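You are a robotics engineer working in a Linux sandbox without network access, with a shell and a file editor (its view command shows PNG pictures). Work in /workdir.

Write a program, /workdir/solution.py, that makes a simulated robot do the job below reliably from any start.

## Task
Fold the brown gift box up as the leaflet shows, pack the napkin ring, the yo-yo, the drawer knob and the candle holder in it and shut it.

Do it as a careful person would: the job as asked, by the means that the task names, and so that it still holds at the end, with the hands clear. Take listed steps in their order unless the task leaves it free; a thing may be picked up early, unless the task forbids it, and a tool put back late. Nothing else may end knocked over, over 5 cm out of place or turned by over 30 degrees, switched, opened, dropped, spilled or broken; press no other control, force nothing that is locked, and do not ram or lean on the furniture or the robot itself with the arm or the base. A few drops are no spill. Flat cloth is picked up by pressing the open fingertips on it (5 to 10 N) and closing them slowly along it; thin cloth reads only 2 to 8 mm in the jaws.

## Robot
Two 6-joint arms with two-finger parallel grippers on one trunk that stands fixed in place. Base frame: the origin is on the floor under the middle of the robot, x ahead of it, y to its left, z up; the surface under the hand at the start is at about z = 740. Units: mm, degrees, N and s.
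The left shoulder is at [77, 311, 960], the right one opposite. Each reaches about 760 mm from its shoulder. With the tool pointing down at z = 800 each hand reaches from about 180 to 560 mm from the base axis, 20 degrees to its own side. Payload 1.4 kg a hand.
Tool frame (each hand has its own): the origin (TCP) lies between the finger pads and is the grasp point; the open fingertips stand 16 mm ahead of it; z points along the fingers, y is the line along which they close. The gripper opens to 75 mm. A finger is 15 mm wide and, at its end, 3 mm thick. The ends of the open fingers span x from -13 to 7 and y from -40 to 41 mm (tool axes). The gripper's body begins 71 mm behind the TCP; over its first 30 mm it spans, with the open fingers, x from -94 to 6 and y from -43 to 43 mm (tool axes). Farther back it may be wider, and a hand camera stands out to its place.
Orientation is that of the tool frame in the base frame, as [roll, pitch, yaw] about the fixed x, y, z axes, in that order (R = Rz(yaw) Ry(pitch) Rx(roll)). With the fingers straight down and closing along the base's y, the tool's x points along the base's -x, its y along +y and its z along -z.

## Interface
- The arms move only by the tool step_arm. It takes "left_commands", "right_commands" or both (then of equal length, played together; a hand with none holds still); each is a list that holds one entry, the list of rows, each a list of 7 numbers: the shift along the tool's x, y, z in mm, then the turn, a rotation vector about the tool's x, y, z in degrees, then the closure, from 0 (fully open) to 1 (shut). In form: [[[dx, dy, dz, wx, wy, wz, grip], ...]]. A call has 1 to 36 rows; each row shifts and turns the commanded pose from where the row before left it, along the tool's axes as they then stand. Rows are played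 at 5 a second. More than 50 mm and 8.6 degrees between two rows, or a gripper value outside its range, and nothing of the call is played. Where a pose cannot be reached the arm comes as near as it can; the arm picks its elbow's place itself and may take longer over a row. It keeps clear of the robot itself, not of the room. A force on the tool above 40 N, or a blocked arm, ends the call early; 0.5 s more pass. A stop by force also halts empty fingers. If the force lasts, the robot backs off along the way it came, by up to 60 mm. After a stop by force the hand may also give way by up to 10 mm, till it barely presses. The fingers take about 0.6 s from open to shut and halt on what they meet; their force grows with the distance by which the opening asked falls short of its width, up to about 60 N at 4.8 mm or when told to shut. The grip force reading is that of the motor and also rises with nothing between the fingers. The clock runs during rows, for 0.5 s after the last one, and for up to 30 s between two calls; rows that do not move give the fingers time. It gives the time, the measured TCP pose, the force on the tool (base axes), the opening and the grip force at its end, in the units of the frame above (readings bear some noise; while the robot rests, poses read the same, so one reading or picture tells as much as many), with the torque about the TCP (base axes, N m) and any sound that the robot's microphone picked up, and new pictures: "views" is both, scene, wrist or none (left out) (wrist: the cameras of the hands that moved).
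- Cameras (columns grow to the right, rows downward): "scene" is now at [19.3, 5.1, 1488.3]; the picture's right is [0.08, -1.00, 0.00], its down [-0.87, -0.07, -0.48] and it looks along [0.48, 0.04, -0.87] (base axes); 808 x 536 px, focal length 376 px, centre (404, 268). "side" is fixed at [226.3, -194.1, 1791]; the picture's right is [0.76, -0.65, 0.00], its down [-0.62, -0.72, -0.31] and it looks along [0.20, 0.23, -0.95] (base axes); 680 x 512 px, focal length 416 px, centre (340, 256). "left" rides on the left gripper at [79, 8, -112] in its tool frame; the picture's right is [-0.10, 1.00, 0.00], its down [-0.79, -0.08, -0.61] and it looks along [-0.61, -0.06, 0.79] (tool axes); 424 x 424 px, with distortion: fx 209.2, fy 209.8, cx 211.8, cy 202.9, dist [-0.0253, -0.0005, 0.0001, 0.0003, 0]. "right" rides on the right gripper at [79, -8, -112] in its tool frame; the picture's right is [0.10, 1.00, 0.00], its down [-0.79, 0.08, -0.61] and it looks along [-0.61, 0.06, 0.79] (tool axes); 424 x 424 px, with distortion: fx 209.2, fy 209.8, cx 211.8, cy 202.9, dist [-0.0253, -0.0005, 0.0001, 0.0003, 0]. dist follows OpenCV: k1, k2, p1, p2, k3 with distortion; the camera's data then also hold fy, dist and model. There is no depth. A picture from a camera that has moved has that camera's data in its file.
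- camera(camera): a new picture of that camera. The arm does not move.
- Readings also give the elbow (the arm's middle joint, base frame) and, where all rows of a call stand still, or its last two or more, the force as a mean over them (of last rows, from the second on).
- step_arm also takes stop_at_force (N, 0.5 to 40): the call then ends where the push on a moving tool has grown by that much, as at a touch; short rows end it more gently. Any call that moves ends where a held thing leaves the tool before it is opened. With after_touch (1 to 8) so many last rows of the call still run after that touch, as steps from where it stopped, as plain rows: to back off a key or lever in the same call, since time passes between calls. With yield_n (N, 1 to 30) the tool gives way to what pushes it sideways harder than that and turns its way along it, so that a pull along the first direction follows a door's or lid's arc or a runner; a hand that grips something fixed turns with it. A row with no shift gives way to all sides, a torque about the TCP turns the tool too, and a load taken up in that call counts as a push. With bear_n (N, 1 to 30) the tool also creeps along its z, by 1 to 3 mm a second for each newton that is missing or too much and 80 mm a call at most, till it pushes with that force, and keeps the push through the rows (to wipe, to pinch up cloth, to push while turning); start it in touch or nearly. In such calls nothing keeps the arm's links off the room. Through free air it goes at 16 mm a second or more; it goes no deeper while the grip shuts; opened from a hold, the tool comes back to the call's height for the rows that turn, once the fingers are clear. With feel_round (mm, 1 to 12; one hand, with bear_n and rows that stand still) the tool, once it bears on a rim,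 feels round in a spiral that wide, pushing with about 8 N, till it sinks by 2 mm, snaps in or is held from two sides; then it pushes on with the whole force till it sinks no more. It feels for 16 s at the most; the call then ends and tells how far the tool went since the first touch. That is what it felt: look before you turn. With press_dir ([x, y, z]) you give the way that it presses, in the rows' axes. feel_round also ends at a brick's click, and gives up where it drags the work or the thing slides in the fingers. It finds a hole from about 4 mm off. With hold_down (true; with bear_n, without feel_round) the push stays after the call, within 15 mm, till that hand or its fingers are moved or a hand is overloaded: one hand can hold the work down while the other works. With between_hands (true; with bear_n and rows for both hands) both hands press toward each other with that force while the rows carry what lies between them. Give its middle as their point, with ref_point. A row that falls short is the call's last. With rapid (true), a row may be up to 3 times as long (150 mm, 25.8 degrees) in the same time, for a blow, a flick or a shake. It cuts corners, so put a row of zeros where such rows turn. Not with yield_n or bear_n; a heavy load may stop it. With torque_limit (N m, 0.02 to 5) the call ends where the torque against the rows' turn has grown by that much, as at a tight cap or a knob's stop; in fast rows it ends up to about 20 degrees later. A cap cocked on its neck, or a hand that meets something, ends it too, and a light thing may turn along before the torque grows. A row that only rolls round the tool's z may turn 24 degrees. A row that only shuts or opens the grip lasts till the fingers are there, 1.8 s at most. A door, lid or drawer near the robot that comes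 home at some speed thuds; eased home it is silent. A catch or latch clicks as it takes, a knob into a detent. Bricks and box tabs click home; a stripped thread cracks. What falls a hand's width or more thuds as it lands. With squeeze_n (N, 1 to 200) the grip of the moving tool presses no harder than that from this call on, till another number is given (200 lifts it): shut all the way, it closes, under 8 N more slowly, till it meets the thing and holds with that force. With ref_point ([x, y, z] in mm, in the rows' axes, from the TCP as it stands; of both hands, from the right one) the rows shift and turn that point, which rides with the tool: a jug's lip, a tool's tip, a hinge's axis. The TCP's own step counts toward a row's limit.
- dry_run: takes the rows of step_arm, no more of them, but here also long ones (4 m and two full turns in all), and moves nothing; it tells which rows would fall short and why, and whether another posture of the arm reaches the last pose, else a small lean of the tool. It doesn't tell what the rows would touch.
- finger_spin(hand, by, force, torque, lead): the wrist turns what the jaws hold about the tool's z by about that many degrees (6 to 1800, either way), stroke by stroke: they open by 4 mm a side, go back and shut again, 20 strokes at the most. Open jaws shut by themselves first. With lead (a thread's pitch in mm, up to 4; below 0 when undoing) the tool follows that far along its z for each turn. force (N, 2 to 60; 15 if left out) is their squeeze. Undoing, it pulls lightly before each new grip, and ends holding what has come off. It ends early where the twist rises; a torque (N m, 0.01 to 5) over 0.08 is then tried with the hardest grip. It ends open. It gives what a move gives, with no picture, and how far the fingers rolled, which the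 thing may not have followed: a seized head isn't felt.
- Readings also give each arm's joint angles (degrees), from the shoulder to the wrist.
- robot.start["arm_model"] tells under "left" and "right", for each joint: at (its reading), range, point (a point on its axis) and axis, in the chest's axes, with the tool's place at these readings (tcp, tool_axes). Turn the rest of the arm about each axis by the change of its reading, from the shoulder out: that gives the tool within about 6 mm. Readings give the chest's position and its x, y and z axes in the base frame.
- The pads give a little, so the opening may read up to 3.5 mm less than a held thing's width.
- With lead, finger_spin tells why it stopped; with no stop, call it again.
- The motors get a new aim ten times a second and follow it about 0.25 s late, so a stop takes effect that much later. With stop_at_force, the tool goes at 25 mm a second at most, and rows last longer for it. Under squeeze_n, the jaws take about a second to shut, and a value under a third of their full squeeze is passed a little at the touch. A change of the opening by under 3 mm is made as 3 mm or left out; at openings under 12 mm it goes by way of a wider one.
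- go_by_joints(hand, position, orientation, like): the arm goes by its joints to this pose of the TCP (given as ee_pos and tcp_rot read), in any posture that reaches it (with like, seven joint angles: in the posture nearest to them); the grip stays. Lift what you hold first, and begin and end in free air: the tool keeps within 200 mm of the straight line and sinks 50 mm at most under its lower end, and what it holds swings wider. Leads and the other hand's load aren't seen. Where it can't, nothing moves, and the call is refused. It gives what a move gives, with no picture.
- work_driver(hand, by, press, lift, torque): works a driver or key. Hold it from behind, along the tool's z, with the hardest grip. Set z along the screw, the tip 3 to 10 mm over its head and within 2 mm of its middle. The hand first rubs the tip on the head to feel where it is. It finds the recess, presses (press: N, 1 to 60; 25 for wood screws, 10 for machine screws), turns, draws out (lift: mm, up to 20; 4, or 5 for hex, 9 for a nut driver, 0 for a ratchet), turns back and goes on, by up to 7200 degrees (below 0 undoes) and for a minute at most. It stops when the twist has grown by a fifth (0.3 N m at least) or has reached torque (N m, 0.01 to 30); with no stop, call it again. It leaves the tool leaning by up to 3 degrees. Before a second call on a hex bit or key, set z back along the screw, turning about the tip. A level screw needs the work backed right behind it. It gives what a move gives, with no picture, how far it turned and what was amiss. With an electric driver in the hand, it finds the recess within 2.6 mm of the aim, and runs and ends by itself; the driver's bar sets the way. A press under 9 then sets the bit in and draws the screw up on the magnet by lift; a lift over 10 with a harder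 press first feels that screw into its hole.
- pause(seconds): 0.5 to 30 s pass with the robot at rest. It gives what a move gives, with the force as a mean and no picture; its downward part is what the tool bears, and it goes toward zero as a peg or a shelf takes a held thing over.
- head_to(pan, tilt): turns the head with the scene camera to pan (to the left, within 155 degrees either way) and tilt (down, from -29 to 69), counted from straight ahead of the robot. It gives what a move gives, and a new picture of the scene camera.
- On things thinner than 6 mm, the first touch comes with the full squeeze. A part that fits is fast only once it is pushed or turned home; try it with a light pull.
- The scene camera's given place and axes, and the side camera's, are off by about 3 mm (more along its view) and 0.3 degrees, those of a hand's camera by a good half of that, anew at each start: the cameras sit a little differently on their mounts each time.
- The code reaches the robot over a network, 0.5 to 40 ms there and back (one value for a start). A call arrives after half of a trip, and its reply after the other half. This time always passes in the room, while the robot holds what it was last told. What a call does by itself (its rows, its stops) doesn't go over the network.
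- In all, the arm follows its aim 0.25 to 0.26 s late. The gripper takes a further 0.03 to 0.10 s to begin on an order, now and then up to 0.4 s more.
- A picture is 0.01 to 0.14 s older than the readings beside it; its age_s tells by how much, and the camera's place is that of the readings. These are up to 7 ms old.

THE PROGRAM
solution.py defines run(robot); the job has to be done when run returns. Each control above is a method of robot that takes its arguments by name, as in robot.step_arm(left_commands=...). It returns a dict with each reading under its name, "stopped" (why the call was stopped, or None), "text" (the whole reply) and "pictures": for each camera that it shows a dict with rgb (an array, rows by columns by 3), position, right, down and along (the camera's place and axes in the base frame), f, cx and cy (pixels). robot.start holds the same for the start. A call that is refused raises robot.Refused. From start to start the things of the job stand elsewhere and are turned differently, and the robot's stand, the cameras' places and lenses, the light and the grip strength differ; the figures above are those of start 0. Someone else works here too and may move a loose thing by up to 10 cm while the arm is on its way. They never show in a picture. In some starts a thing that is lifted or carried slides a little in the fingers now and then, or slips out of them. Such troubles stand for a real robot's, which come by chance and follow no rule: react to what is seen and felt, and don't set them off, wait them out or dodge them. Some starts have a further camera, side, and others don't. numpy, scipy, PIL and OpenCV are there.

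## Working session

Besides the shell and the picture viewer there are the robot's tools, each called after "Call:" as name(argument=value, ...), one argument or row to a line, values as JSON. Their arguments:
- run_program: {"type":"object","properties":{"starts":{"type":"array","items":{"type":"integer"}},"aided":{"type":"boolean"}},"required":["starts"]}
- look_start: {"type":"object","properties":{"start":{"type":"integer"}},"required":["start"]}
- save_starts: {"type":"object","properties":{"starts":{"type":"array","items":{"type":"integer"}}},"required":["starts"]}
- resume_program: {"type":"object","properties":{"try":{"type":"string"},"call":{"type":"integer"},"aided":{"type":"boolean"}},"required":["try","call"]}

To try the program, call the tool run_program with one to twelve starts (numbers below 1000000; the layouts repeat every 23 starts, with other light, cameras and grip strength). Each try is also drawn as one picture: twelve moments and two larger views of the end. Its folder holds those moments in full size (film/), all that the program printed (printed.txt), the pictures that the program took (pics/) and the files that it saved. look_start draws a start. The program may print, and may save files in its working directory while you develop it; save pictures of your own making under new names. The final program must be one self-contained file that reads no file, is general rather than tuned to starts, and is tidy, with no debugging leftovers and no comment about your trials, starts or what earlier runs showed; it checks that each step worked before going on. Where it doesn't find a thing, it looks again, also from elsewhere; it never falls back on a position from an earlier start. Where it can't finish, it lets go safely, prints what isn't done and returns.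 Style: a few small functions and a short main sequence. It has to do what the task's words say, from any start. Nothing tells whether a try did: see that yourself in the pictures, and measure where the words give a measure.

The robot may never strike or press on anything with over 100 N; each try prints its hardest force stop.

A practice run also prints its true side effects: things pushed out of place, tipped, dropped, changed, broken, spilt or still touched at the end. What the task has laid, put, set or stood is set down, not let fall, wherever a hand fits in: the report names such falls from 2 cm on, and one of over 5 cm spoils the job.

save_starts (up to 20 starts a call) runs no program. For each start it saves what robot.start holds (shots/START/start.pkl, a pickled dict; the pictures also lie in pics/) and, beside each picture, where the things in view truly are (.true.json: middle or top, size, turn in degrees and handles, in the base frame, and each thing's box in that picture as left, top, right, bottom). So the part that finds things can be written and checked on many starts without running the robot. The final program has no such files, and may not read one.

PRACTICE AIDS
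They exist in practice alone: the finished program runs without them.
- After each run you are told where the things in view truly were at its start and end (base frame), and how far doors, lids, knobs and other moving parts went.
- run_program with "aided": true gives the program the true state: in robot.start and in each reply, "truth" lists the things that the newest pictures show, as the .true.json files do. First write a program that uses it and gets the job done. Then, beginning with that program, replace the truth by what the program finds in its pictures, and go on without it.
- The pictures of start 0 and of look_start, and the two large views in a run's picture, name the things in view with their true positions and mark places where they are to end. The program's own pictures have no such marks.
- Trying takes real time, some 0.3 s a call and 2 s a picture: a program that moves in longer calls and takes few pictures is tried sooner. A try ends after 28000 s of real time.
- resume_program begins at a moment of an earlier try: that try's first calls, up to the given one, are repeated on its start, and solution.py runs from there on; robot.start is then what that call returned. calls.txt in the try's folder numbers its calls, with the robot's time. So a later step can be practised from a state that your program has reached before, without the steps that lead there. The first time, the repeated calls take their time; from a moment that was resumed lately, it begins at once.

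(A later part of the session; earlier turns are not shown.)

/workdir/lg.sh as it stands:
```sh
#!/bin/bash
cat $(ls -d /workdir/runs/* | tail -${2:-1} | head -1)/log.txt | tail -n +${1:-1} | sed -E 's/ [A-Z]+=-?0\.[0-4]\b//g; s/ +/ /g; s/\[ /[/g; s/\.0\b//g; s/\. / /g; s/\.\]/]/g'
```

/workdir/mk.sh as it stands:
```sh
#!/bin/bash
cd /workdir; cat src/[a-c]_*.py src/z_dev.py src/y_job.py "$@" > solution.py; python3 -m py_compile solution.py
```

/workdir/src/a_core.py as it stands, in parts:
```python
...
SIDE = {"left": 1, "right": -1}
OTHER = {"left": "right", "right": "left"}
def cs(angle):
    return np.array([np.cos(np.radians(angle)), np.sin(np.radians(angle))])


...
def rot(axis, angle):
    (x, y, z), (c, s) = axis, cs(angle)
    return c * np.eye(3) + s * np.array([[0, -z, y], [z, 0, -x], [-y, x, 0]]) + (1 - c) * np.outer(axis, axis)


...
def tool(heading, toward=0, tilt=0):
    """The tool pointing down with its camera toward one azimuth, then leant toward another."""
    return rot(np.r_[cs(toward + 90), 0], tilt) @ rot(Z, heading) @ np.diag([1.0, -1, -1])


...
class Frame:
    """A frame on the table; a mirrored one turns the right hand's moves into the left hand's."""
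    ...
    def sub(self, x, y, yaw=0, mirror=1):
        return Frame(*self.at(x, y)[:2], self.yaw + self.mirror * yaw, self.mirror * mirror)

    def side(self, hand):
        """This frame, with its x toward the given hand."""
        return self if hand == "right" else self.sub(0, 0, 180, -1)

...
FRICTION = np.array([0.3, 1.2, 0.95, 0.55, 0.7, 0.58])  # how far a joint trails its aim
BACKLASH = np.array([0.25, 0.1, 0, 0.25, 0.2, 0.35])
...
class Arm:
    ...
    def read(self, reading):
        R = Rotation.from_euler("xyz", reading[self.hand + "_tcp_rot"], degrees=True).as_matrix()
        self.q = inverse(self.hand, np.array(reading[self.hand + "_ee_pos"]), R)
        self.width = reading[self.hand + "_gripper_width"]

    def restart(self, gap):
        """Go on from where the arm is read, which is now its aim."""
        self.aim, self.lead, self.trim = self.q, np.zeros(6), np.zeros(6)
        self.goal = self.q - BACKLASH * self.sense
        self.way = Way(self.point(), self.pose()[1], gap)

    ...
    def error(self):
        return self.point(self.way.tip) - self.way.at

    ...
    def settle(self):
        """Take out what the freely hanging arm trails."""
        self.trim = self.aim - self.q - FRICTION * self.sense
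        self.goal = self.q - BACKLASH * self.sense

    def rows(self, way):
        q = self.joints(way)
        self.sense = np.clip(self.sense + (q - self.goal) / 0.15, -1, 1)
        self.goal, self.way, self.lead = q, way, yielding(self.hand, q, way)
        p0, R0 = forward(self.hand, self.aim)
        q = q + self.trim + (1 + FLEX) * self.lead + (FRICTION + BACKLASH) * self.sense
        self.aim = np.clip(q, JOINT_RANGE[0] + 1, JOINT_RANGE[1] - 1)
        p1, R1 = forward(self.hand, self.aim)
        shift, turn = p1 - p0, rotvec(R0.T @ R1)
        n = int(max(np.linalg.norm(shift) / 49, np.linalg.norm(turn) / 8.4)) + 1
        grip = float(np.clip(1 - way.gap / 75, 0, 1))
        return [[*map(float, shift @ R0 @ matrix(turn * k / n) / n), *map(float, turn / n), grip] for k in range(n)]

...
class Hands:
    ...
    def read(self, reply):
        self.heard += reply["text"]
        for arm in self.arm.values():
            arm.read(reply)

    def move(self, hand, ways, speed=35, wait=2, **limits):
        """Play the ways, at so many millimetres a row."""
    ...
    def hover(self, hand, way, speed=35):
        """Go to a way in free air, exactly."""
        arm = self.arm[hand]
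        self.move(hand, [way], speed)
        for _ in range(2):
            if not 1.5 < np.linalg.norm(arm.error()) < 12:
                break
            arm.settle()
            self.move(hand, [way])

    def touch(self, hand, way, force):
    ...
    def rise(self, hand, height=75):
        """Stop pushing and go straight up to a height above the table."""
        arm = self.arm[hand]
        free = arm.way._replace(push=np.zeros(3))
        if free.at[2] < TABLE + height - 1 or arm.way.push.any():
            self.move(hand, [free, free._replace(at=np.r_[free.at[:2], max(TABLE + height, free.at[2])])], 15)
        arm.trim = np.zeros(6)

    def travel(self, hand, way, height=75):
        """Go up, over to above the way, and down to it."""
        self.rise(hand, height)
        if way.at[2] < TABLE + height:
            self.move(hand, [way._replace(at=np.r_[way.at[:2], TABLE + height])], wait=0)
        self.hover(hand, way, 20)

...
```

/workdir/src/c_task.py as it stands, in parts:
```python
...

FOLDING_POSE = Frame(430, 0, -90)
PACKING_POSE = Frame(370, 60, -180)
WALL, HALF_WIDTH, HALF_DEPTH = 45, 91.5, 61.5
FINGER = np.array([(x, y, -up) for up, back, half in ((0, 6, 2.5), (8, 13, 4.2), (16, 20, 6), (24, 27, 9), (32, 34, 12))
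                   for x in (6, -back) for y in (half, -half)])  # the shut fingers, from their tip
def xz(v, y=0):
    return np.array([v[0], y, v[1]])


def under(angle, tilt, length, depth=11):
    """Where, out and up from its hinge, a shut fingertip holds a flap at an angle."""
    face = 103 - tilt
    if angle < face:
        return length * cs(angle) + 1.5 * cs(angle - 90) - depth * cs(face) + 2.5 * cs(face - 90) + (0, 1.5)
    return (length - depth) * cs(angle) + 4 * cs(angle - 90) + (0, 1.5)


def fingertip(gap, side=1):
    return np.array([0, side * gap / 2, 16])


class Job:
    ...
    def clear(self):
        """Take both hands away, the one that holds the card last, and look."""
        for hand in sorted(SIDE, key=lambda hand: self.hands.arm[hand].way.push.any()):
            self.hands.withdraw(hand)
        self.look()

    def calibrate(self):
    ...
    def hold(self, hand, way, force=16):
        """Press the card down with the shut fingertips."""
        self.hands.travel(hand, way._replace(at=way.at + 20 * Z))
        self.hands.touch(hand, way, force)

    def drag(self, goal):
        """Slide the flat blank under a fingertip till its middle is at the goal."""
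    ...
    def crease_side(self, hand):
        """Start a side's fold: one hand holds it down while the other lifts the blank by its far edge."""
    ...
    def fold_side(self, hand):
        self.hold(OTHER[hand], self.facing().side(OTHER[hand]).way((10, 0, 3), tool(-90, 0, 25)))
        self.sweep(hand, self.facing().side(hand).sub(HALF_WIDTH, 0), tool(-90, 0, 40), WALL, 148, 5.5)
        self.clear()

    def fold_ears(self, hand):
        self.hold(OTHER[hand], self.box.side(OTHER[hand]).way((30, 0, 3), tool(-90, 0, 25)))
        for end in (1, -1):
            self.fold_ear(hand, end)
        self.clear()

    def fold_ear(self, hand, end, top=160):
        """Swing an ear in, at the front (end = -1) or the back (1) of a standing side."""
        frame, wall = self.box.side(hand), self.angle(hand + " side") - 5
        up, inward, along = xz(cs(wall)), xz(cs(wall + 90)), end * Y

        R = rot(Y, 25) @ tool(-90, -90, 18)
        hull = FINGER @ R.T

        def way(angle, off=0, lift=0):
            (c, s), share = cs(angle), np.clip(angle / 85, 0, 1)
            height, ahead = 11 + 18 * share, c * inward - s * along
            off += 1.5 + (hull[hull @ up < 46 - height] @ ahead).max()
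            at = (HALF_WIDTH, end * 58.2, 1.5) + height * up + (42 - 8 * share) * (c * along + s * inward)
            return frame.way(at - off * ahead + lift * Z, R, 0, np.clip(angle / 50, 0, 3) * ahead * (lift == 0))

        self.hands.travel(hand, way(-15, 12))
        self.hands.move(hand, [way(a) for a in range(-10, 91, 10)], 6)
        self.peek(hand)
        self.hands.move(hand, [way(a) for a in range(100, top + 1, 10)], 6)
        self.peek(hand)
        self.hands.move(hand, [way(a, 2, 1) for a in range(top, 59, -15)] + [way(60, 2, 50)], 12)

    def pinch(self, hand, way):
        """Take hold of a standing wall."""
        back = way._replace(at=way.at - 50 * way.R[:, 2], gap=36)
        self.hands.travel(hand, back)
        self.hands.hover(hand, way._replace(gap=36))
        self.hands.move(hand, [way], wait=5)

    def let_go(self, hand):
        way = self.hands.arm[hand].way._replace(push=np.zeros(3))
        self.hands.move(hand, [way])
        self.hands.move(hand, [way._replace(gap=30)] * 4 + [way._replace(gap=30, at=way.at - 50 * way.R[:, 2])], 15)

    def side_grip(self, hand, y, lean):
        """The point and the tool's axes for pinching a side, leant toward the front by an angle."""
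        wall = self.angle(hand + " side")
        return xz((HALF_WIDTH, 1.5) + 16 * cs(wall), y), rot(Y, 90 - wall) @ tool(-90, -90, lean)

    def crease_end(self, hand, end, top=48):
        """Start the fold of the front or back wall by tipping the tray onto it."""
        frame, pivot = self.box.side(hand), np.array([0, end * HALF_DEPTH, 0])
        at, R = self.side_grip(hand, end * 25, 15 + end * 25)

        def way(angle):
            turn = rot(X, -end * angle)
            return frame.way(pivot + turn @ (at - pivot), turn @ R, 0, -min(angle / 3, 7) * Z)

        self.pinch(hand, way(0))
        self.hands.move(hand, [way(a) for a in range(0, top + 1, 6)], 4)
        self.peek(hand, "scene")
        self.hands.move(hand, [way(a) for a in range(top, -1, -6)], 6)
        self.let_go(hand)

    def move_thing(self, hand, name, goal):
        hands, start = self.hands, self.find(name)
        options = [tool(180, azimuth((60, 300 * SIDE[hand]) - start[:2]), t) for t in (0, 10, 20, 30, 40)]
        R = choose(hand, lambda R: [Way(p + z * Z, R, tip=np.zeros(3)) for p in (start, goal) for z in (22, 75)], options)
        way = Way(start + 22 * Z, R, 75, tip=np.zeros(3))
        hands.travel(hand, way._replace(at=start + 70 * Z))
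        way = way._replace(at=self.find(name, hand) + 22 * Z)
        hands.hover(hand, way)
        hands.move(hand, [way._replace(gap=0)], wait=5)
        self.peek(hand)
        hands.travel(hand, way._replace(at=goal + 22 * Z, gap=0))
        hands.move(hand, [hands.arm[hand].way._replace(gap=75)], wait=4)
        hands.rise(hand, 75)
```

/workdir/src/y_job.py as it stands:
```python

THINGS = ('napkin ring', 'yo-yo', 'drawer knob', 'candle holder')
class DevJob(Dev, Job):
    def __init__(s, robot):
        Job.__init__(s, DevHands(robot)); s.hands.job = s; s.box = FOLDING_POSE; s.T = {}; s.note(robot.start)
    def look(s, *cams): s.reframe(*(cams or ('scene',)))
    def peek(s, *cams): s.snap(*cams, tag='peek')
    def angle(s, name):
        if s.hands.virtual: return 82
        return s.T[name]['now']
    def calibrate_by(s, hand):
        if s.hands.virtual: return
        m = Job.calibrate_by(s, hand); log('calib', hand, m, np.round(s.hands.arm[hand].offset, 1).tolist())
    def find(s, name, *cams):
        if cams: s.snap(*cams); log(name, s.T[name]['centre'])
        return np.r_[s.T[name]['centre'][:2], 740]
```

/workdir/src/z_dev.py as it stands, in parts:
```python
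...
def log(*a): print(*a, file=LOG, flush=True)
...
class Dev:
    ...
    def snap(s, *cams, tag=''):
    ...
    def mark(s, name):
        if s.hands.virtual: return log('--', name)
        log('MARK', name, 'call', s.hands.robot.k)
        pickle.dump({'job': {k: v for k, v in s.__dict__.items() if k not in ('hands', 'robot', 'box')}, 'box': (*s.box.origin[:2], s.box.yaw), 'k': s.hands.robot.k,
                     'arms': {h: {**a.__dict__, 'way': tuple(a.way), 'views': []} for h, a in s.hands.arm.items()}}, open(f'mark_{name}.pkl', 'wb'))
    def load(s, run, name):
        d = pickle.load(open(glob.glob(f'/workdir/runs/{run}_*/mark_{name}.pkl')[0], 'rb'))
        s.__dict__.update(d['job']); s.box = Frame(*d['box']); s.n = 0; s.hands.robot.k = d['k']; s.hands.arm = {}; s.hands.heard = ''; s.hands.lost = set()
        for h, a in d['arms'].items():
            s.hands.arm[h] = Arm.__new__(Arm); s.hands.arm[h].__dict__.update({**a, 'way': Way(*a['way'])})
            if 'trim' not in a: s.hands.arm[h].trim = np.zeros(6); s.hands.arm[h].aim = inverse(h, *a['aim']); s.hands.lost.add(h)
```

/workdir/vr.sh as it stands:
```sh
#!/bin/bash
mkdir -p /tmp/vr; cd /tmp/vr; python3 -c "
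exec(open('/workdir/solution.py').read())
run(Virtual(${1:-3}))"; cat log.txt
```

```bash
cd /workdir; python3 - <<'E'
s=open('src/a_core.py').read()
s=s.replace("self.aim, self.lead, self.trim = self.q, np.zeros(6), np.zeros(6)\n        self.goal = self.q - BACKLASH * self.sense\n","self.aim, self.lead = self.q, np.zeros(6)\n        self.settle()\n")
s=s.replace('''        """Take out what the freely hanging arm trails."""
        self.trim = self.aim - self.q - FRICTION * self.sense
''','''        """Let the next move begin from where the freely hanging arm has come to rest."""
''').replace("q + self.trim + ","q + ").replace("        arm.trim = np.zeros(6)\n","")
s=s.replace("""        for _ in range(2):
            if not 1.5 < np.linalg.norm(arm.error()) < 12:
                break
            arm.settle()
            self.move(hand, [way])
""","""        if np.linalg.norm(arm.error()) > 2:
            arm.settle()
            self.move(hand, [way])
""")
open('src/a_core.py','w').write(s)
s=open('src/c_task.py').read()
i=s.index("    def fold_ears(self"); j=s.index("    def let_go(self")
s=s[:i]+'''    def fold_ears(self, hand):
        self.hold(OTHER[hand], self.box.side(OTHER[hand]).way((30, 0, 3), tool(-90, 0, 25)))
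        frame, lean = self.box.side(hand), rot(Y, 94 - self.angle(hand + " side"))
        self.fold_back_ear(hand, frame, lean)
        self.fold_front_ear(hand, frame, lean)
        self.clear()

    def fold_back_ear(self, hand, frame, lean):
        """Push the ear round with a finger, low at first so that the side does not give way instead."""
        R = rot(Y, 25) @ tool(-90, -90, 6)
        hull = FINGER @ R.T

        def way(angle, off=0, lift=0):
            turn, share = lean @ rot(Z, angle), np.clip(angle / 85, 0, 1)
            height, ahead = 15 + 14 * share, -turn @ X
            off += 1.5 + (hull[hull @ lean @ Z < 46 - height] @ ahead).max()
            at = (HALF_WIDTH, 58.2, 1.5 + lift) + turn @ (off, 41 - 7 * share, height)
            return frame.way(at, R, 0, np.clip(angle / 50, 0, 3) * ahead * (lift == 0))

        self.hands.travel(hand, way(-10, 12, 4))
        self.hands.move(hand, [way(a) for a in range(-10, 91, 10)], 6)
        self.peek(hand)
        self.hands.move(hand, [way(a) for a in range(100, 166, 5)], 6)
        self.peek(hand)
        self.hands.move(hand, [way(a, 2, 1) for a in range(165, 59, -15)] + [way(60, 2, 50)], 12)

    def fold_front_ear(self, hand, frame, lean):
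        """Take the ear between the fingers and turn it round its hinge."""
        def way(angle, gap=0):
            turn = lean @ rot(Z, -angle)
            push = -np.clip(angle / 50, 0, 3) * turn @ X * (gap == 0)
            return frame.way((HALF_WIDTH, -58.2, 1.5) + turn @ (0, -35, 27), turn @ tool(90), gap, push)

        self.pinch(hand, way(30)._replace(push=np.zeros(3)), 70)
        self.hands.move(hand, [way(a) for a in range(30, 166, 5)], 6)
        self.peek(hand)
        self.hands.move(hand, [way(a) for a in range(160, 99, -10)] + [way(88)._replace(push=np.zeros(3))], 8)
        self.let_go(hand)

    def pinch(self, hand, way, gap=36):
        """Take hold of a standing wall."""
        self.hands.travel(hand, way._replace(at=way.at - 50 * way.R[:, 2], gap=gap))
        self.hands.hover(hand, way._replace(gap=gap), 15)
        self.hands.move(hand, [way], wait=5)

'''+s[j:]
s=s.replace("FOLDING_POSE = Frame(430, 0, -90)","FOLDING_POSE = Frame(400, 0, -90)").replace("WALL, 148, 5.5)","WALL, 143, 5.5)")
# carry within the tipping pinch
i=s.index("    def crease_end(self"); j=s.index("    def move_thing(self")
s=s[:i]+'''    def crease_end(self, hand, end, place, top=48):
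        """Start the fold of the front or back wall by tipping the tray onto it, and set the tray at a place."""
        pivot = np.array([0, end * HALF_DEPTH, 0])
        at, R = self.side_grip(hand, end * 25, 15 + end * 25)

        def way(box, angle):
            turn = rot(X, -end * angle)
            return box.side(hand).way(pivot + turn @ (at - pivot), turn @ R, 0, -min(angle / 3, 7) * Z)

        self.pinch(hand, way(self.box, 0))
        self.hands.move(hand, [way(self.box, a) for a in range(0, top + 1, 6)], 4)
        self.peek(hand, "scene")
        self.hands.move(hand, [way(self.box, a) for a in range(top, -1, -6)] + [way(place, 0)], 6)
        self.let_go(hand)
        self.clear()

    def roll_front(self):
        """Raise the front wall, roll its top and the inner wall over the ears and press the tabs home."""
        hand, hands = "right", self.hands
        self.hold("left", self.box.side("left").way((45, 15, 3), tool(-90, 0, 30)))
        hinge = self.box.sub(20, -HALF_DEPTH, -90)

        def behind(wall, top, inner, tilt, force):
            turn = wall + top + inner
            at = WALL * cs(wall) + 7 * cs(wall + top) + under(turn, tilt, 42, 13)
            return hinge.way(xz(at), tool(90, 0, tilt), 0, xz(force * cs(turn + 90)))

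        def astride(inner, gap, force):
            at = (-7, WALL + 1.5) + 28 * cs(180 + inner) + 2.5 * cs(270 + inner) * -1
            return hinge.way(xz(at), tool(90), gap, xz(force * cs(270 + inner)), fingertip(gap, -1))

        hands.travel(hand, hinge.way((118, 0, 12), tool(90, 0, 28)))
        hands.move(hand, [hinge.way((80, 0, 12), tool(90, 0, 28))], 10)
        for stage in ([(25, 2, 2, 28, 0), (40, 8, 6, 28, 1), (55, 14, 11, 28, 1.5)],
                      [(70, 22, 18, 28, 2), (80, 29, 24, 20, 2.5), (90, 37, 29, 10, 3)],
                      [(90, 50, 40, 0, 3)]):
            hands.move(hand, [behind(*each) for each in stage], 5)
            self.peek(hand, "scene")
        hands.move(hand, [astride(0, gap, 3) for gap in range(0, 49, 6)], 5)
        self.peek(hand, "scene")
        for stage in ((10, 20, 30), (40, 50, 60), (70, 80)):
            hands.move(hand, [astride(a, 16 + 30 * cs(a)[0], 3) for a in stage], 4)
            self.peek(hand, "scene")
        hands.move(hand, [hinge.way((-3.5, 0, 20), tool(90))], wait=5)
        self.peek(hand, "scene")
        self.let_go(hand)
        self.clear()

'''+s[j:]
open('src/c_task.py','w').write(s)
E
cat > dev/f1.py <<'E'
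def run(robot):
    j = DevJob(robot); H = j.hands; V = H.virtual
    if V: j.box = Frame(391,-45,-92)
    j.clear(); j.calibrate(); j.snap('left','right'); H.verbose = 0
    if not V:
        for n, g in (('yo-yo',(330,350)),('napkin ring',(450,350)),('candle holder',(330,-390)),('drawer knob',(450,-390))):
            j.move_thing('left' if g[1]>0 else 'right', n, np.r_[g,740])
    j.clear()
    if V: j.box = FOLDING_POSE
    j.drag(FOLDING_POSE.origin); j.mark('placed')
    for h in SIDE: j.crease_side(h)
    j.mark('creased')
    for h in SIDE: j.fold_side(h)
    j.mark('sides'); H.verbose = 1
    for h in SIDE: j.fold_ears(h)
    j.mark('ears')
    j.crease_end('right',-1,Frame(440,0,-90)); j.mark('frontcrease')
    if V: j.box = Frame(440,0,-90); j.roll_front()
E
cat >> src/y_job.py <<'E'
    def find(s, name, *cams):
        if cams: s.snap(*cams)
        p = np.r_[s.T[name]['centre'][:2], 740]
        return p - [8 * (p[0] > 560), 0, 0]
E
./mk.sh dev/f1.py; ./vr.sh; python3 - <<'E'
exec(open('/workdir/src/a_core.py').read())
print(tool(90).round(2))
E
```

```text
-- placed
-- creased
-- sides
-- ears
!! r crease_end<run room 0 arms 379 [350. -94. 779.] [ 40.  16. 142. -13. 107.  31.]
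!! r crease_end<run room 0 arms 380 [350. -94. 779.] [ 40.  16. 142. -13. 107.  31.]
-- frontcrease
!! r hover<hover room -1 arms 92 [260. -20. 752.] [ 70.  34. 119.  16. 116. -22.]
[[ 0.  1.  0.]
 [ 1. -0.  0.]
 [ 0.  0. -1.]]
```

```bash
cd /workdir; sed -i 's/15 + end \* 25)/9 + end * 31)/; s/hinge.way((118, 0, 12)/hinge.way((112, 0, 12)/' src/c_task.py; sed -i 's/Frame(440,0,-90)/Frame(450,0,-90)/g' dev/f1.py; ./mk.sh dev/f1.py; ./vr.sh; cd /tmp/vr && python3 /workdir/dev/fake.py 2>&1 | tail -5
```

```text
-- placed
-- creased
-- sides
-- ears
!! r crease_end<run room -1 arms 376 [425. -94. 757.] [21. 81. 28. 89. 75. 17.]
!! r let_go<crease_end room -1 arms 399 [425. -94. 757.] [21. 81. 28. 89. 75. 17.]
!! r let_go<crease_end room -14 arms 392 [ 444. -100.  803.] [ 20.  83.  14. 102.  76.  16.]
!! r rise<withdraw room -15 arms 389 [ 444. -100.  815.] [ 20.  82.  14. 103.  76.  16.]
!! r withdraw<clear room -3 arms 406 [ 430. -129.  827.] [18. 68. 38. 91. 78. 15.]
-- frontcrease
no crash
```

Call:
run_program(
  starts=[3],
  aided=true,
)

```text
start 3: the program ran to its end; ended at 416 s after 219 calls; force stops 0; side effects: none; picture: runs/044_start3/film.png
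truly, at the start (base frame, mm): brown gift box middle [391.0, -45.0, 741.0], turned -92.0 degrees; napkin ring middle [543.0, 216.0, 754.0], turned -150.0 degrees; brown gift box inside top [393.0, -45.0, 743.0], turned -92.0 degrees; yo-yo middle [321.0, 174.0, 754.0], turned -76.0 degrees; drawer knob middle [587.0, -268.0, 753.0], turned -73.0 degrees; candle holder middle [376.0, -261.0, 753.0], turned 103.0 degrees; brown gift box left front ear middle [308.0, 71.0, 741.0], turned to -0.0 degrees (shut 90.0, open 0.0); brown gift box right front ear middle [301.0, -157.0, 741.0], turned to -0.0 degrees (shut 90.0, open 0.0); brown gift box inner wall middle [256.0, -42.0, 741.0], turned to -0.0 degrees (shut 90.0, open 0.0); brown gift box left side middle [394.0, 69.0, 741.0], turned to 0.0 degrees (shut 90.0, open 0.0); brown gift box wall top middle [281.0, -42.0, 741.0], turned to -0.0 degrees (shut 90.0, open 0.0); brown gift box right side middle [388.0, -159.0, 741.0], turned to 0.0 degrees (shut 90.0, open 0.0); brown gift box front wall middle [307.0, -43.0, 741.0], turned to -0.0 degrees (shut 90.0, open 0.0); brown gift box right back ear middle [472.0, -161.0, 741.0], turned to 0.0 degrees (shut 90.0, open 0.0); brown gift box left back ear middle [478.0, 66.0, 741.0], turned to 0.0 degrees (shut 90.0, open 0.0); brown gift box back wall middle [476.0, -48.0, 741.0], turned to -0.0 degrees (shut 90.0, open 0.0)
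truly, at the end (base frame, mm): brown gift box middle [452.0, 3.0, 742.0], turned -89.0 degrees; napkin ring middle [450.0, 347.0, 754.0], turned -145.0 degrees; brown gift box inside top [454.0, 3.0, 743.0], turned -89.0 degrees; yo-yo middle [337.0, 344.0, 754.0], turned -77.0 degrees; drawer knob middle [461.0, -379.0, 753.0], turned -77.0 degrees; candle holder middle [322.0, -382.0, 753.0], turned 104.0 degrees; brown gift box right front ear middle [393.0, -72.0, 773.0], turned to 85.9 degrees (shut 90.0, open 0.0); brown gift box left side middle [450.0, 98.0, 764.0], turned to 81.1 degrees (shut 90.0, open 0.0); brown gift box right side middle [454.0, -97.0, 763.0], turned to 68.3 degrees (shut 90.0, open 0.0); brown gift box left front ear middle [390.0, 69.0, 768.0], turned to 85.9 degrees (shut 90.0, open 0.0); brown gift box right back ear middle [511.0, -72.0, 772.0], turned to 91.1 degrees (shut 90.0, open 0.0); brown gift box left back ear middle [511.0, 74.0, 768.0], turned to 84.8 degrees (shut 90.0, open 0.0); brown gift box inner wall middle [321.0, 0.0, 767.0], turned to -0.0 degrees (shut 90.0, open 0.0); brown gift box wall top middle [345.0, 1.0, 758.0], turned to 0.0 degrees (shut 90.0, open 0.0); brown gift box front wall middle [369.0, 1.0, 749.0], turned to 19.9 degrees (shut 90.0, open 0.0); box leaflet middle [723.0, 316.0, 873.0], turned -81.0 degrees
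truly, parts that move: brown gift box left front ear turns from 90 (shut) to 0 (open) degrees: -0 at the start, -15.5 to 162 on the way, 85.9 at the end; brown gift box right front ear turns from 90 (shut) to 0 (open) degrees: -0 at the start, -2.7 to 164.1 on the way, 85.9 at the end; brown gift box inner wall turns from 90 (shut) to 0 (open) degrees: -0 at the start, -0 to -0 on the way, -0 at the end; brown gift box left side turns from 90 (shut) to 0 (open) degrees: 0 at the start, 0 to 141.8 on the way, 81.1 at the end; brown gift box wall top turns from 90 (shut) to 0 (open) degrees: -0 at the start, -0 to -0 on the way, 0 at the end; brown gift box right side turns from 90 (shut) to 0 (open) degrees: 0 at the start, -0.1 to 136 on the way, 68.3 at the end; brown gift box front wall turns from 90 (shut) to 0 (open) degrees: -0 at the start, -0 to 45.9 on the way, 19.9 at the end; brown gift box right back ear turns from 90 (shut) to 0 (open) degrees: 0 at the start, -2.7 to 172 on the way, 91.1 at the end
```

```bash
cd /workdir; ./lg.sh 15 | grep -v 'peek \[391\|#[0-9]* \[391'
```

```text
 hover error l [1 2 3] [11 58 55 56 92 11] [-0.1, 1.4, -0.6, 0, 0.2, -0.2] [0 1 -1 0 0 0] [-5.7, 1.8, -0.6]
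 hover error l [-1 -5 3] [-6 41 98 31 88 -6] [0.4, 1.8, -1.1, -1.9, -0.8, 0.8] [1 1 -1 -1 -1 1] [-3.7, 0.5, 2.3]
 hover error r [-0 3 0] [9 35 111 32 92 6] [0.3, 1, -0.3, -0.7, 0.5, -0.7] [1 1 -1 -1 1 -0] [-2.1, 0.1, 0.8]
 hover error r [0 -6 2] [-14 28 122 29 93 -16] [0.2, 1.6, -1.2, -1.8, -1.5, 0.5] [1 1 -1 -1 -1 1] [-1.9, -0.8, 3.1]
 hover error r [-2 3 3] [5 68 32 66 92 3] [-0.2, -1.2, -0.2, -0.4, -0.8, -0.3] [-0 -1 -1 -1 -1 -0] [-2.3, -0.2, -1.5]
 #11 [400, 7, 741] -94 0 
MARK placed call 87
 hover error l [3 3 2] [17 44 94 36 67 13] [-0.7, -1.5, 0.2, 0, -0.8, -0.7] [-1 -1 -1 1 -1 -1] [-0.5, -0.4, -1.3]
 hover error r [-2 -3 -1] [22 37 103 32 81 23] [-0.5, -0.4, 0.9, -0.8, 0.2, -0.9] [-1 -0 1 -1 0 -1] [1.8, 1.3, 0.1]
 #12 peek [400, 27, 799] -95 39 BW=9 LLW=12 LS=38 RS=9
 #13 [399, 7, 742] -95 0 LS=12
 hover error l [3 -0 2] [19 43 92 41 80 14] [-0.6, 1.7, -1.1, -0.5, -0.5, -0.6] [-1 1 -1 -1 -1 -1] [-3, 0.2, 0.6]
 #14 peek [397, -14, 799] -94 39 BW=11 FW=2 LS=35 RS=38
 #15 [399, 7, 742] -95 0 LS=15 RS=12
MARK creased call 121
 hover error r [0 -2 -4] [32 45 95 23 72 37] [-0.4, -1.9, 1.2, -0.6, -0.9, -0.5] [-1 -1 1 -1 -1 -1] [2.3, 2.2, -0.6]
 hover error l [0 -3 -2] [5 50 94 37 52 -2] [-0.4, 0, 0.7, -0.6, -1.1, -0.5] [-1 0 1 -1 -1 -1] [1.2, -0.8, 0.2]
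 #16 peek [398, 7, 741] -95 0 LBE=-15 LFE=-16 LS=142 RS=12
 #17 [398, 7, 741] -95 0 LBE=-2 LFE=-2 LS=81 RS=12
 hover error r [-2 -2 -1] [7 39 116 15 53 11] [-0.8, -0.5, -0.3, -0.4, -0.9, -1.2] [-1 -0 -0 -1 -1 -1] [0.1, 1.2, -0.1]
 #18 peek [398, 7, 741] -95 0 LBE=-2 LFE=-2 LS=81 RBE=-3 RFE=-3 RS=136
 #19 [398, 7, 741] -95 0 LBE=-2 LFE=-2 LS=81 RS=71
MARK sides call 155
 hover error r [1 -4 -4] [30 42 99 22 71 35] [-0.1, -1.7, 0.7, -0.6, -0.6, -0.6] [0 -1 1 -1 -1 -0] [3.2, 2.3, -0.9]
 height r 4.2
286 l fold_back_ear<fold_ears [-69 62 27] e [-4 -5 -11] F [-0 6 -1] w0 
 #20 peek [398, 7, 741] -95 0 LBE=96 LS=80 RS=71
290 l fold_back_ear<fold_ears [-86 21 26] e [-8 -8 -8] F [2 3 0] w0 
 #21 peek [398, 7, 741] -95 0 LBE=165 LFE=-2 LS=73 RS=71
294 l fold_back_ear<fold_ears [-74 84 77] e [-2 -2 -4] F [1 -1 -2] w0 
 hover error l [-2 -1 -5] [41 19 131 22 81 -114] [0.5, -2.1, 0.1, 0.3, -0.7, 0.4] [1 -1 0 -0 -1 1] [0.9, -0.4, -1.7]
305 l pinch<fold_front_ear [-82 -89 28] e [-1 -1 -4] F [1 1 -0] w2.1 
312 l fold_front_ear<fold_ears [-94 -25 24] e [-5 -0 -6] F [1 -5 -0] w2.1 
 #22 peek [402, 9, 741] -97 0 LBE=87 LFE=162 LS=79 RS=71
316 l fold_front_ear<fold_ears [-71 -59 29] e [-7 1 -7] F [2 4 -2] w2.1 
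317 l let_go<fold_front_ear [-71 -59 29] e [-7 1 -7] F [0 4 -2] w2.1 
320 l let_go<fold_front_ear [-77 -61 83] e [-2 -2 -2] F [-0 -1 -2] w30.1 
 #23 [400, 9, 741] -96 0 LBE=87 LFE=87 LS=80 RS=71
 hover error l [-1 -5 -4] [28 48 88 35 68 23] [-0.1, -1.4, 0.3, -0.6, -0.9, 0.7] [0 -1 1 -1 -1 1] [3.7, -2, -1.6]
 height l 0.4
348 r fold_back_ear<fold_ears [76 63 32] e [4 -4 -9] F [-2 5 -1] w0 
 #24 peek [401, 10, 741] -96 0 LBE=86 LFE=87 LS=83 RBE=104 RS=73
352 r fold_back_ear<fold_ears [96 17 25] e [10 -10 -11] F [-2 3 -1] w0 
 #25 peek [401, 10, 741] -96 0 LBE=86 LFE=87 LS=83 RBE=172 RS=57
356 r fold_back_ear<fold_ears [80 86 80] e [2 -2 -4] F [-0 0 -1] w0 
366 r pinch<fold_front_ear [83 -87 36] e [-3 2 3] F [-1 3 0] w1.8 
372 r fold_front_ear<fold_ears [95 -25 29] e [2 -1 -1] F [-1 3 4] w2.1 
 #26 peek [401, 10, 741] -96 0 LBE=85 LFE=87 LS=83 RBE=91 RFE=164 RS=66
377 r fold_front_ear<fold_ears [69 -59 40] e [-1 0 0] F [-3 2 0] w2.1 
378 r let_go<fold_front_ear [69 -59 40] e [-1 0 0] F [-3 3 -0] w2.1 
380 r let_go<fold_front_ear [87 -60 89] e [-2 -0 3] F [-1 -0 -2] w30.1 
 #27 [401, 10, 741] -96 0 LBE=85 LFE=87 LS=81 RBE=91 RFE=87 RS=67
MARK ears call 206
397 r pinch<crease_end [99 -26 16] e [1 -1 -0] F [0 0 2] w2.1 
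402 r crease_end<run [97 -58 43] e [-0 -9 5] F [3 0 14] w2.1 
 #28 peek [373, 13, 786] -97 46 FW=46 LBE=85 LFE=86 RBE=91 RFE=86 RS=66
407 r crease_end<run [106 37 16] e [2 2 -1] F [1 -5 1] w2.1 
409 r let_go<crease_end [106 37 16] e [2 2 -1] F [1 -5 0] w2.1 
411 r let_go<crease_end [111 85 46] e [-9 29 -13] F [2 -5 1] w30.1 
 #29 [452, 3, 742] -89 0 FW=20 LBE=85 LFE=86 LS=81 RBE=91 RFE=86 RS=68
MARK frontcrease call 219
```

```bash
cd /workdir; cat > dev/f2.py <<'E'
def run(robot):
    j = DevJob(robot); H = j.hands; j.load('044','frontcrease')
    j.roll_front(); j.mark('front'); log([l for l in H.heard.split('\n') if 'click' in l or 'sound' in l])
E
sed -i 's/np.linalg.norm(e) > 3: log(.   hover error., hand\[0\], e @ s.job.box.R, .*$/np.linalg.norm(e) > 5: log("   hover error", hand[0], e @ s.job.box.R)/' src/z_dev.py; ./mk.sh dev/f2.py
```

```text
(no output)
```

Call:
resume_program(
  try="044_start3",
  call=219,
  aided=true,
)

```text
start 3: the program crashed; ended at 416 s after 0 calls; force stops 0; side effects: none; picture: runs/045_start3/film.png
truly, at the start (base frame, mm): brown gift box middle [391.0, -45.0, 741.0], turned -92.0 degrees; napkin ring middle [543.0, 216.0, 754.0], turned -150.0 degrees; brown gift box inside top [393.0, -45.0, 743.0], turned -92.0 degrees; yo-yo middle [321.0, 174.0, 754.0], turned -76.0 degrees; drawer knob middle [587.0, -268.0, 753.0], turned -73.0 degrees; candle holder middle [376.0, -261.0, 753.0], turned 103.0 degrees; brown gift box left front ear middle [308.0, 71.0, 741.0], turned to -0.0 degrees (shut 90.0, open 0.0); brown gift box right front ear middle [301.0, -157.0, 741.0], turned to -0.0 degrees (shut 90.0, open 0.0); brown gift box inner wall middle [256.0, -42.0, 741.0], turned to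 -0.0 degrees (shut 90.0, open 0.0); brown gift box left side middle [394.0, 69.0, 741.0], turned to 0.0 degrees (shut 90.0, open 0.0); brown gift box wall top middle [281.0, -42.0, 741.0], turned to -0.0 degrees (shut 90.0, open 0.0); brown gift box right side middle [388.0, -159.0, 741.0], turned to 0.0 degrees (shut 90.0, open 0.0); brown gift box front wall middle [307.0, -43.0, 741.0], turned to -0.0 degrees (shut 90.0, open 0.0); brown gift box right back ear middle [472.0, -161.0, 741.0], turned to 0.0 degrees (shut 90.0, open 0.0); brown gift box left back ear middle [478.0, 66.0, 741.0], turned to 0.0 degrees (shut 90.0, open 0.0); brown gift box back wall middle [476.0, -48.0, 741.0], turned to -0.0 degrees (shut 90.0, open 0.0)
truly, at the end (base frame, mm): brown gift box middle [452.0, 3.0, 742.0], turned -89.0 degrees; napkin ring middle [450.0, 347.0, 754.0], turned -145.0 degrees; brown gift box inside top [454.0, 3.0, 743.0], turned -89.0 degrees; yo-yo middle [337.0, 344.0, 754.0], turned -77.0 degrees; drawer knob middle [461.0, -379.0, 753.0], turned -77.0 degrees; candle holder middle [322.0, -382.0, 753.0], turned 104.0 degrees; brown gift box right front ear middle [393.0, -72.0, 773.0], turned to 85.9 degrees (shut 90.0, open 0.0); brown gift box left side middle [450.0, 98.0, 764.0], turned to 81.1 degrees (shut 90.0, open 0.0); brown gift box right side middle [454.0, -97.0, 763.0], turned to 68.3 degrees (shut 90.0, open 0.0); brown gift box left front ear middle [390.0, 69.0, 768.0], turned to 85.9 degrees (shut 90.0, open 0.0); brown gift box right back ear middle [511.0, -72.0, 772.0], turned to 91.1 degrees (shut 90.0, open 0.0); brown gift box left back ear middle [511.0, 74.0, 768.0], turned to 84.8 degrees (shut 90.0, open 0.0); brown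 gift box inner wall middle [321.0, 0.0, 767.0], turned to -0.0 degrees (shut 90.0, open 0.0); brown gift box wall top middle [345.0, 1.0, 758.0], turned to 0.0 degrees (shut 90.0, open 0.0); brown gift box front wall middle [369.0, 1.0, 749.0], turned to 19.9 degrees (shut 90.0, open 0.0); box leaflet middle [723.0, 316.0, 873.0], turned -81.0 degrees
truly, parts that move: brown gift box left front ear turns from 90 (shut) to 0 (open) degrees: -0 at the start, -15.5 to 162 on the way, 85.9 at the end; brown gift box right front ear turns from 90 (shut) to 0 (open) degrees: -0 at the start, -2.7 to 164.1 on the way, 85.9 at the end; brown gift box inner wall turns from 90 (shut) to 0 (open) degrees: -0 at the start, -0 to -0 on the way, -0 at the end; brown gift box left side turns from 90 (shut) to 0 (open) degrees: 0 at the start, 0 to 141.8 on the way, 81.1 at the end; brown gift box wall top turns from 90 (shut) to 0 (open) degrees: -0 at the start, -0 to -0 on the way, 0 at the end; brown gift box right side turns from 90 (shut) to 0 (open) degrees: 0 at the start, -0.1 to 136 on the way, 68.3 at the end; brown gift box front wall turns from 90 (shut) to 0 (open) degrees: -0 at the start, -0 to 45.9 on the way, 19.9 at the end; brown gift box right back ear turns from 90 (shut) to 0 (open) degrees: 0 at the start, -2.7 to 172 on the way, 91.1 at the end
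Traceback (most recent call last):
  File "solution.py", line 728, in run
    j = DevJob(robot); H = j.hands; j.load('044','frontcrease')
                                    ~~~~~~^^^^^^^^^^^^^^^^^^^^^
  File "solution.py", line 706, in load
    if 'trim' not in a: s.hands.arm[h].trim = np.zeros(6); s.hands.arm[h].aim = inverse(h, *a['aim']); s.hands.lost.add(h)
                                                                                ~~~~~~~^^^^^^^^^^^^^^
TypeError: inverse() takes 3 positional arguments but 7 were given
```

```bash
cd /workdir; ./lg.sh
```

```text
(no output)
```

```bash
cd /workdir; sed -i "/if 'trim' not in a/d" src/z_dev.py; ./mk.sh dev/f2.py
cat > ck.sh <<'E'
#!/bin/bash
cd /tmp/vr && python3 /workdir/dev/fake.py ${1:-3} 2>&1 | tail -4
E
chmod +x ck.sh; ./ck.sh
```

```text
no crash
```

Call:
resume_program(
  try="044_start3",
  call=219,
  aided=true,
)

```text
start 3: the program crashed; ended at 441 s after 15 calls; force stops 0; side effects: gift box inner is still touched; gift box left back ear is still touched; picture: runs/046_start3/film.png
truly, at the start (base frame, mm): brown gift box middle [391.0, -45.0, 741.0], turned -92.0 degrees; napkin ring middle [543.0, 216.0, 754.0], turned -150.0 degrees; brown gift box inside top [393.0, -45.0, 743.0], turned -92.0 degrees; yo-yo middle [321.0, 174.0, 754.0], turned -76.0 degrees; drawer knob middle [587.0, -268.0, 753.0], turned -73.0 degrees; candle holder middle [376.0, -261.0, 753.0], turned 103.0 degrees; brown gift box left front ear middle [308.0, 71.0, 741.0], turned to -0.0 degrees (shut 90.0, open 0.0); brown gift box right front ear middle [301.0, -157.0, 741.0], turned to -0.0 degrees (shut 90.0, open 0.0); brown gift box inner wall middle [256.0, -42.0, 741.0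], turned to -0.0 degrees (shut 90.0, open 0.0); brown gift box left side middle [394.0, 69.0, 741.0], turned to 0.0 degrees (shut 90.0, open 0.0); brown gift box wall top middle [281.0, -42.0, 741.0], turned to -0.0 degrees (shut 90.0, open 0.0); brown gift box right side middle [388.0, -159.0, 741.0], turned to 0.0 degrees (shut 90.0, open 0.0); brown gift box front wall middle [307.0, -43.0, 741.0], turned to -0.0 degrees (shut 90.0, open 0.0); brown gift box right back ear middle [472.0, -161.0, 741.0], turned to 0.0 degrees (shut 90.0, open 0.0); brown gift box left back ear middle [478.0, 66.0, 741.0], turned to 0.0 degrees (shut 90.0, open 0.0); brown gift box back wall middle [476.0, -48.0, 741.0], turned to -0.0 degrees (shut 90.0, open 0.0)
truly, at the end (base frame, mm): brown gift box middle [453.0, 3.0, 743.0], turned -89.0 degrees; napkin ring middle [450.0, 347.0, 754.0], turned -145.0 degrees; brown gift box inside top [454.0, 3.0, 744.0], turned -89.0 degrees; yo-yo middle [337.0, 344.0, 754.0], turned -77.0 degrees; drawer knob middle [461.0, -379.0, 753.0], turned -77.0 degrees; candle holder middle [322.0, -382.0, 753.0], turned 104.0 degrees; brown gift box inner wall middle [400.0, 2.0, 817.0], turned to 5.6 degrees (shut 90.0, open 0.0); brown gift box wall top middle [393.0, 1.0, 792.0], turned to 9.4 degrees (shut 90.0, open 0.0); brown gift box left side middle [451.0, 93.0, 765.0], turned to 92.0 degrees (shut 90.0, open 0.0); brown gift box left back ear middle [522.0, 72.0, 763.0], turned to 61.8 degrees (shut 90.0, open 0.0); brown gift box front wall middle [392.0, 1.0, 766.0], turned to 90.7 degrees (shut 90.0, open 0.0); brown gift box right front ear middle [398.0, -72.0, 775.0], turned to 93.1 degrees (shut 90.0, open 0.0); brown gift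 box back wall middle [537.0, 4.0, 741.0], turned to 1.2 degrees (shut 90.0, open 0.0); brown gift box left front ear middle [394.0, 64.0, 765.0], turned to 90.5 degrees (shut 90.0, open 0.0); brown gift box right side middle [455.0, -97.0, 764.0], turned to 68.3 degrees (shut 90.0, open 0.0); brown gift box right back ear middle [513.0, -72.0, 772.0], turned to 91.0 degrees (shut 90.0, open 0.0)
truly, parts that move: brown gift box left front ear turns from 90 (shut) to 0 (open) degrees: -0 at the start, -0 to 90.5 on the way, 90.5 at the end; brown gift box right front ear turns from 90 (shut) to 0 (open) degrees: -0 at the start, -0 to 93.1 on the way, 93.1 at the end; brown gift box inner wall turns from 90 (shut) to 0 (open) degrees: -0 at the start, -0 to 6.6 on the way, 5.6 at the end; brown gift box left side turns from 90 (shut) to 0 (open) degrees: 0 at the start, 0 to 92 on the way, 92 at the end; brown gift box wall top turns from 90 (shut) to 0 (open) degrees: -0 at the start, -0 to 9.4 on the way, 9.4 at the end; brown gift box right side turns from 90 (shut) to 0 (open) degrees: 0 at the start, 0 to 68.3 on the way, 68.3 at the end; brown gift box front wall turns from 90 (shut) to 0 (open) degrees: -0 at the start, -0 to 90.7 on the way, 90.7 at the end; brown gift box right back ear turns from 90 (shut) to 0 (open) degrees: 0 at the start, 0 to 91.1 on the way, 91 at the end
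Traceback (most recent call last):
  File "solution.py", line 728, in run
    j.roll_front(); j.mark('front'); log([l for l in H.heard.split('\n') if 'click' in l or 'sound' in l])
    ~~~~~~~~~~~~^^
  File "solution.py", line 594, in roll_front
    hands.move(hand, [behind(*each) for each in stage], 5)
    ~~~~~~~~~~^^^^^^^^^^^^^^^^^^^^^^^^^^^^^^^^^^^^^^^^^^^^
  File "solution.py", line 669, in move
    if not ok: raise err
               ^^^^^^^^^
  File "solution.py", line 663, in move
    try: super().move(hand, ways, speed, wait, **limits)
         ~~~~~~~~~~~~^^^^^^^^^^^^^^^^^^^^^^^^^^^^^^^^^^^
  File "solution.py", line 247, in move
    raise Failed(f"the {hand} arm was stopped")
<run_path>.Failed: the right arm was stopped
```

```bash
cd /workdir; ./lg.sh
```

```text
 height l -4.5
432 r roll_front<run [20 -146 10] e [-0 -5 -2] F [3 -3 1] w0 
436 r roll_front<run [22 -103 74] e [2 -4 1] F [2 -3 0] w0 
 #0 peek [452, 3, 745] -89 4 BW=4 FW=51 IW=7 LBE=62 LFE=88 LS=91 RBE=91 RFE=86 RS=68 WT=8
440 r roll_front<run [24 -55 64] e [4 -23 -3] F [2 -8 3] w0 
 #1 peek [453, 3, 743] -89 1 FW=91 IW=6 LBE=62 LFE=90 LS=92 RBE=91 RFE=93 RS=68 WT=9
 TEXT ['right hand out of reach, approached as far as the arm can: row 1 (row 1: the arm would meet the other arm; short by 3 mm and 2 degrees)']
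441 r roll_front<run [24 -55 63] e [4 -28 8] F [3 -8 4] w0 STOP
```

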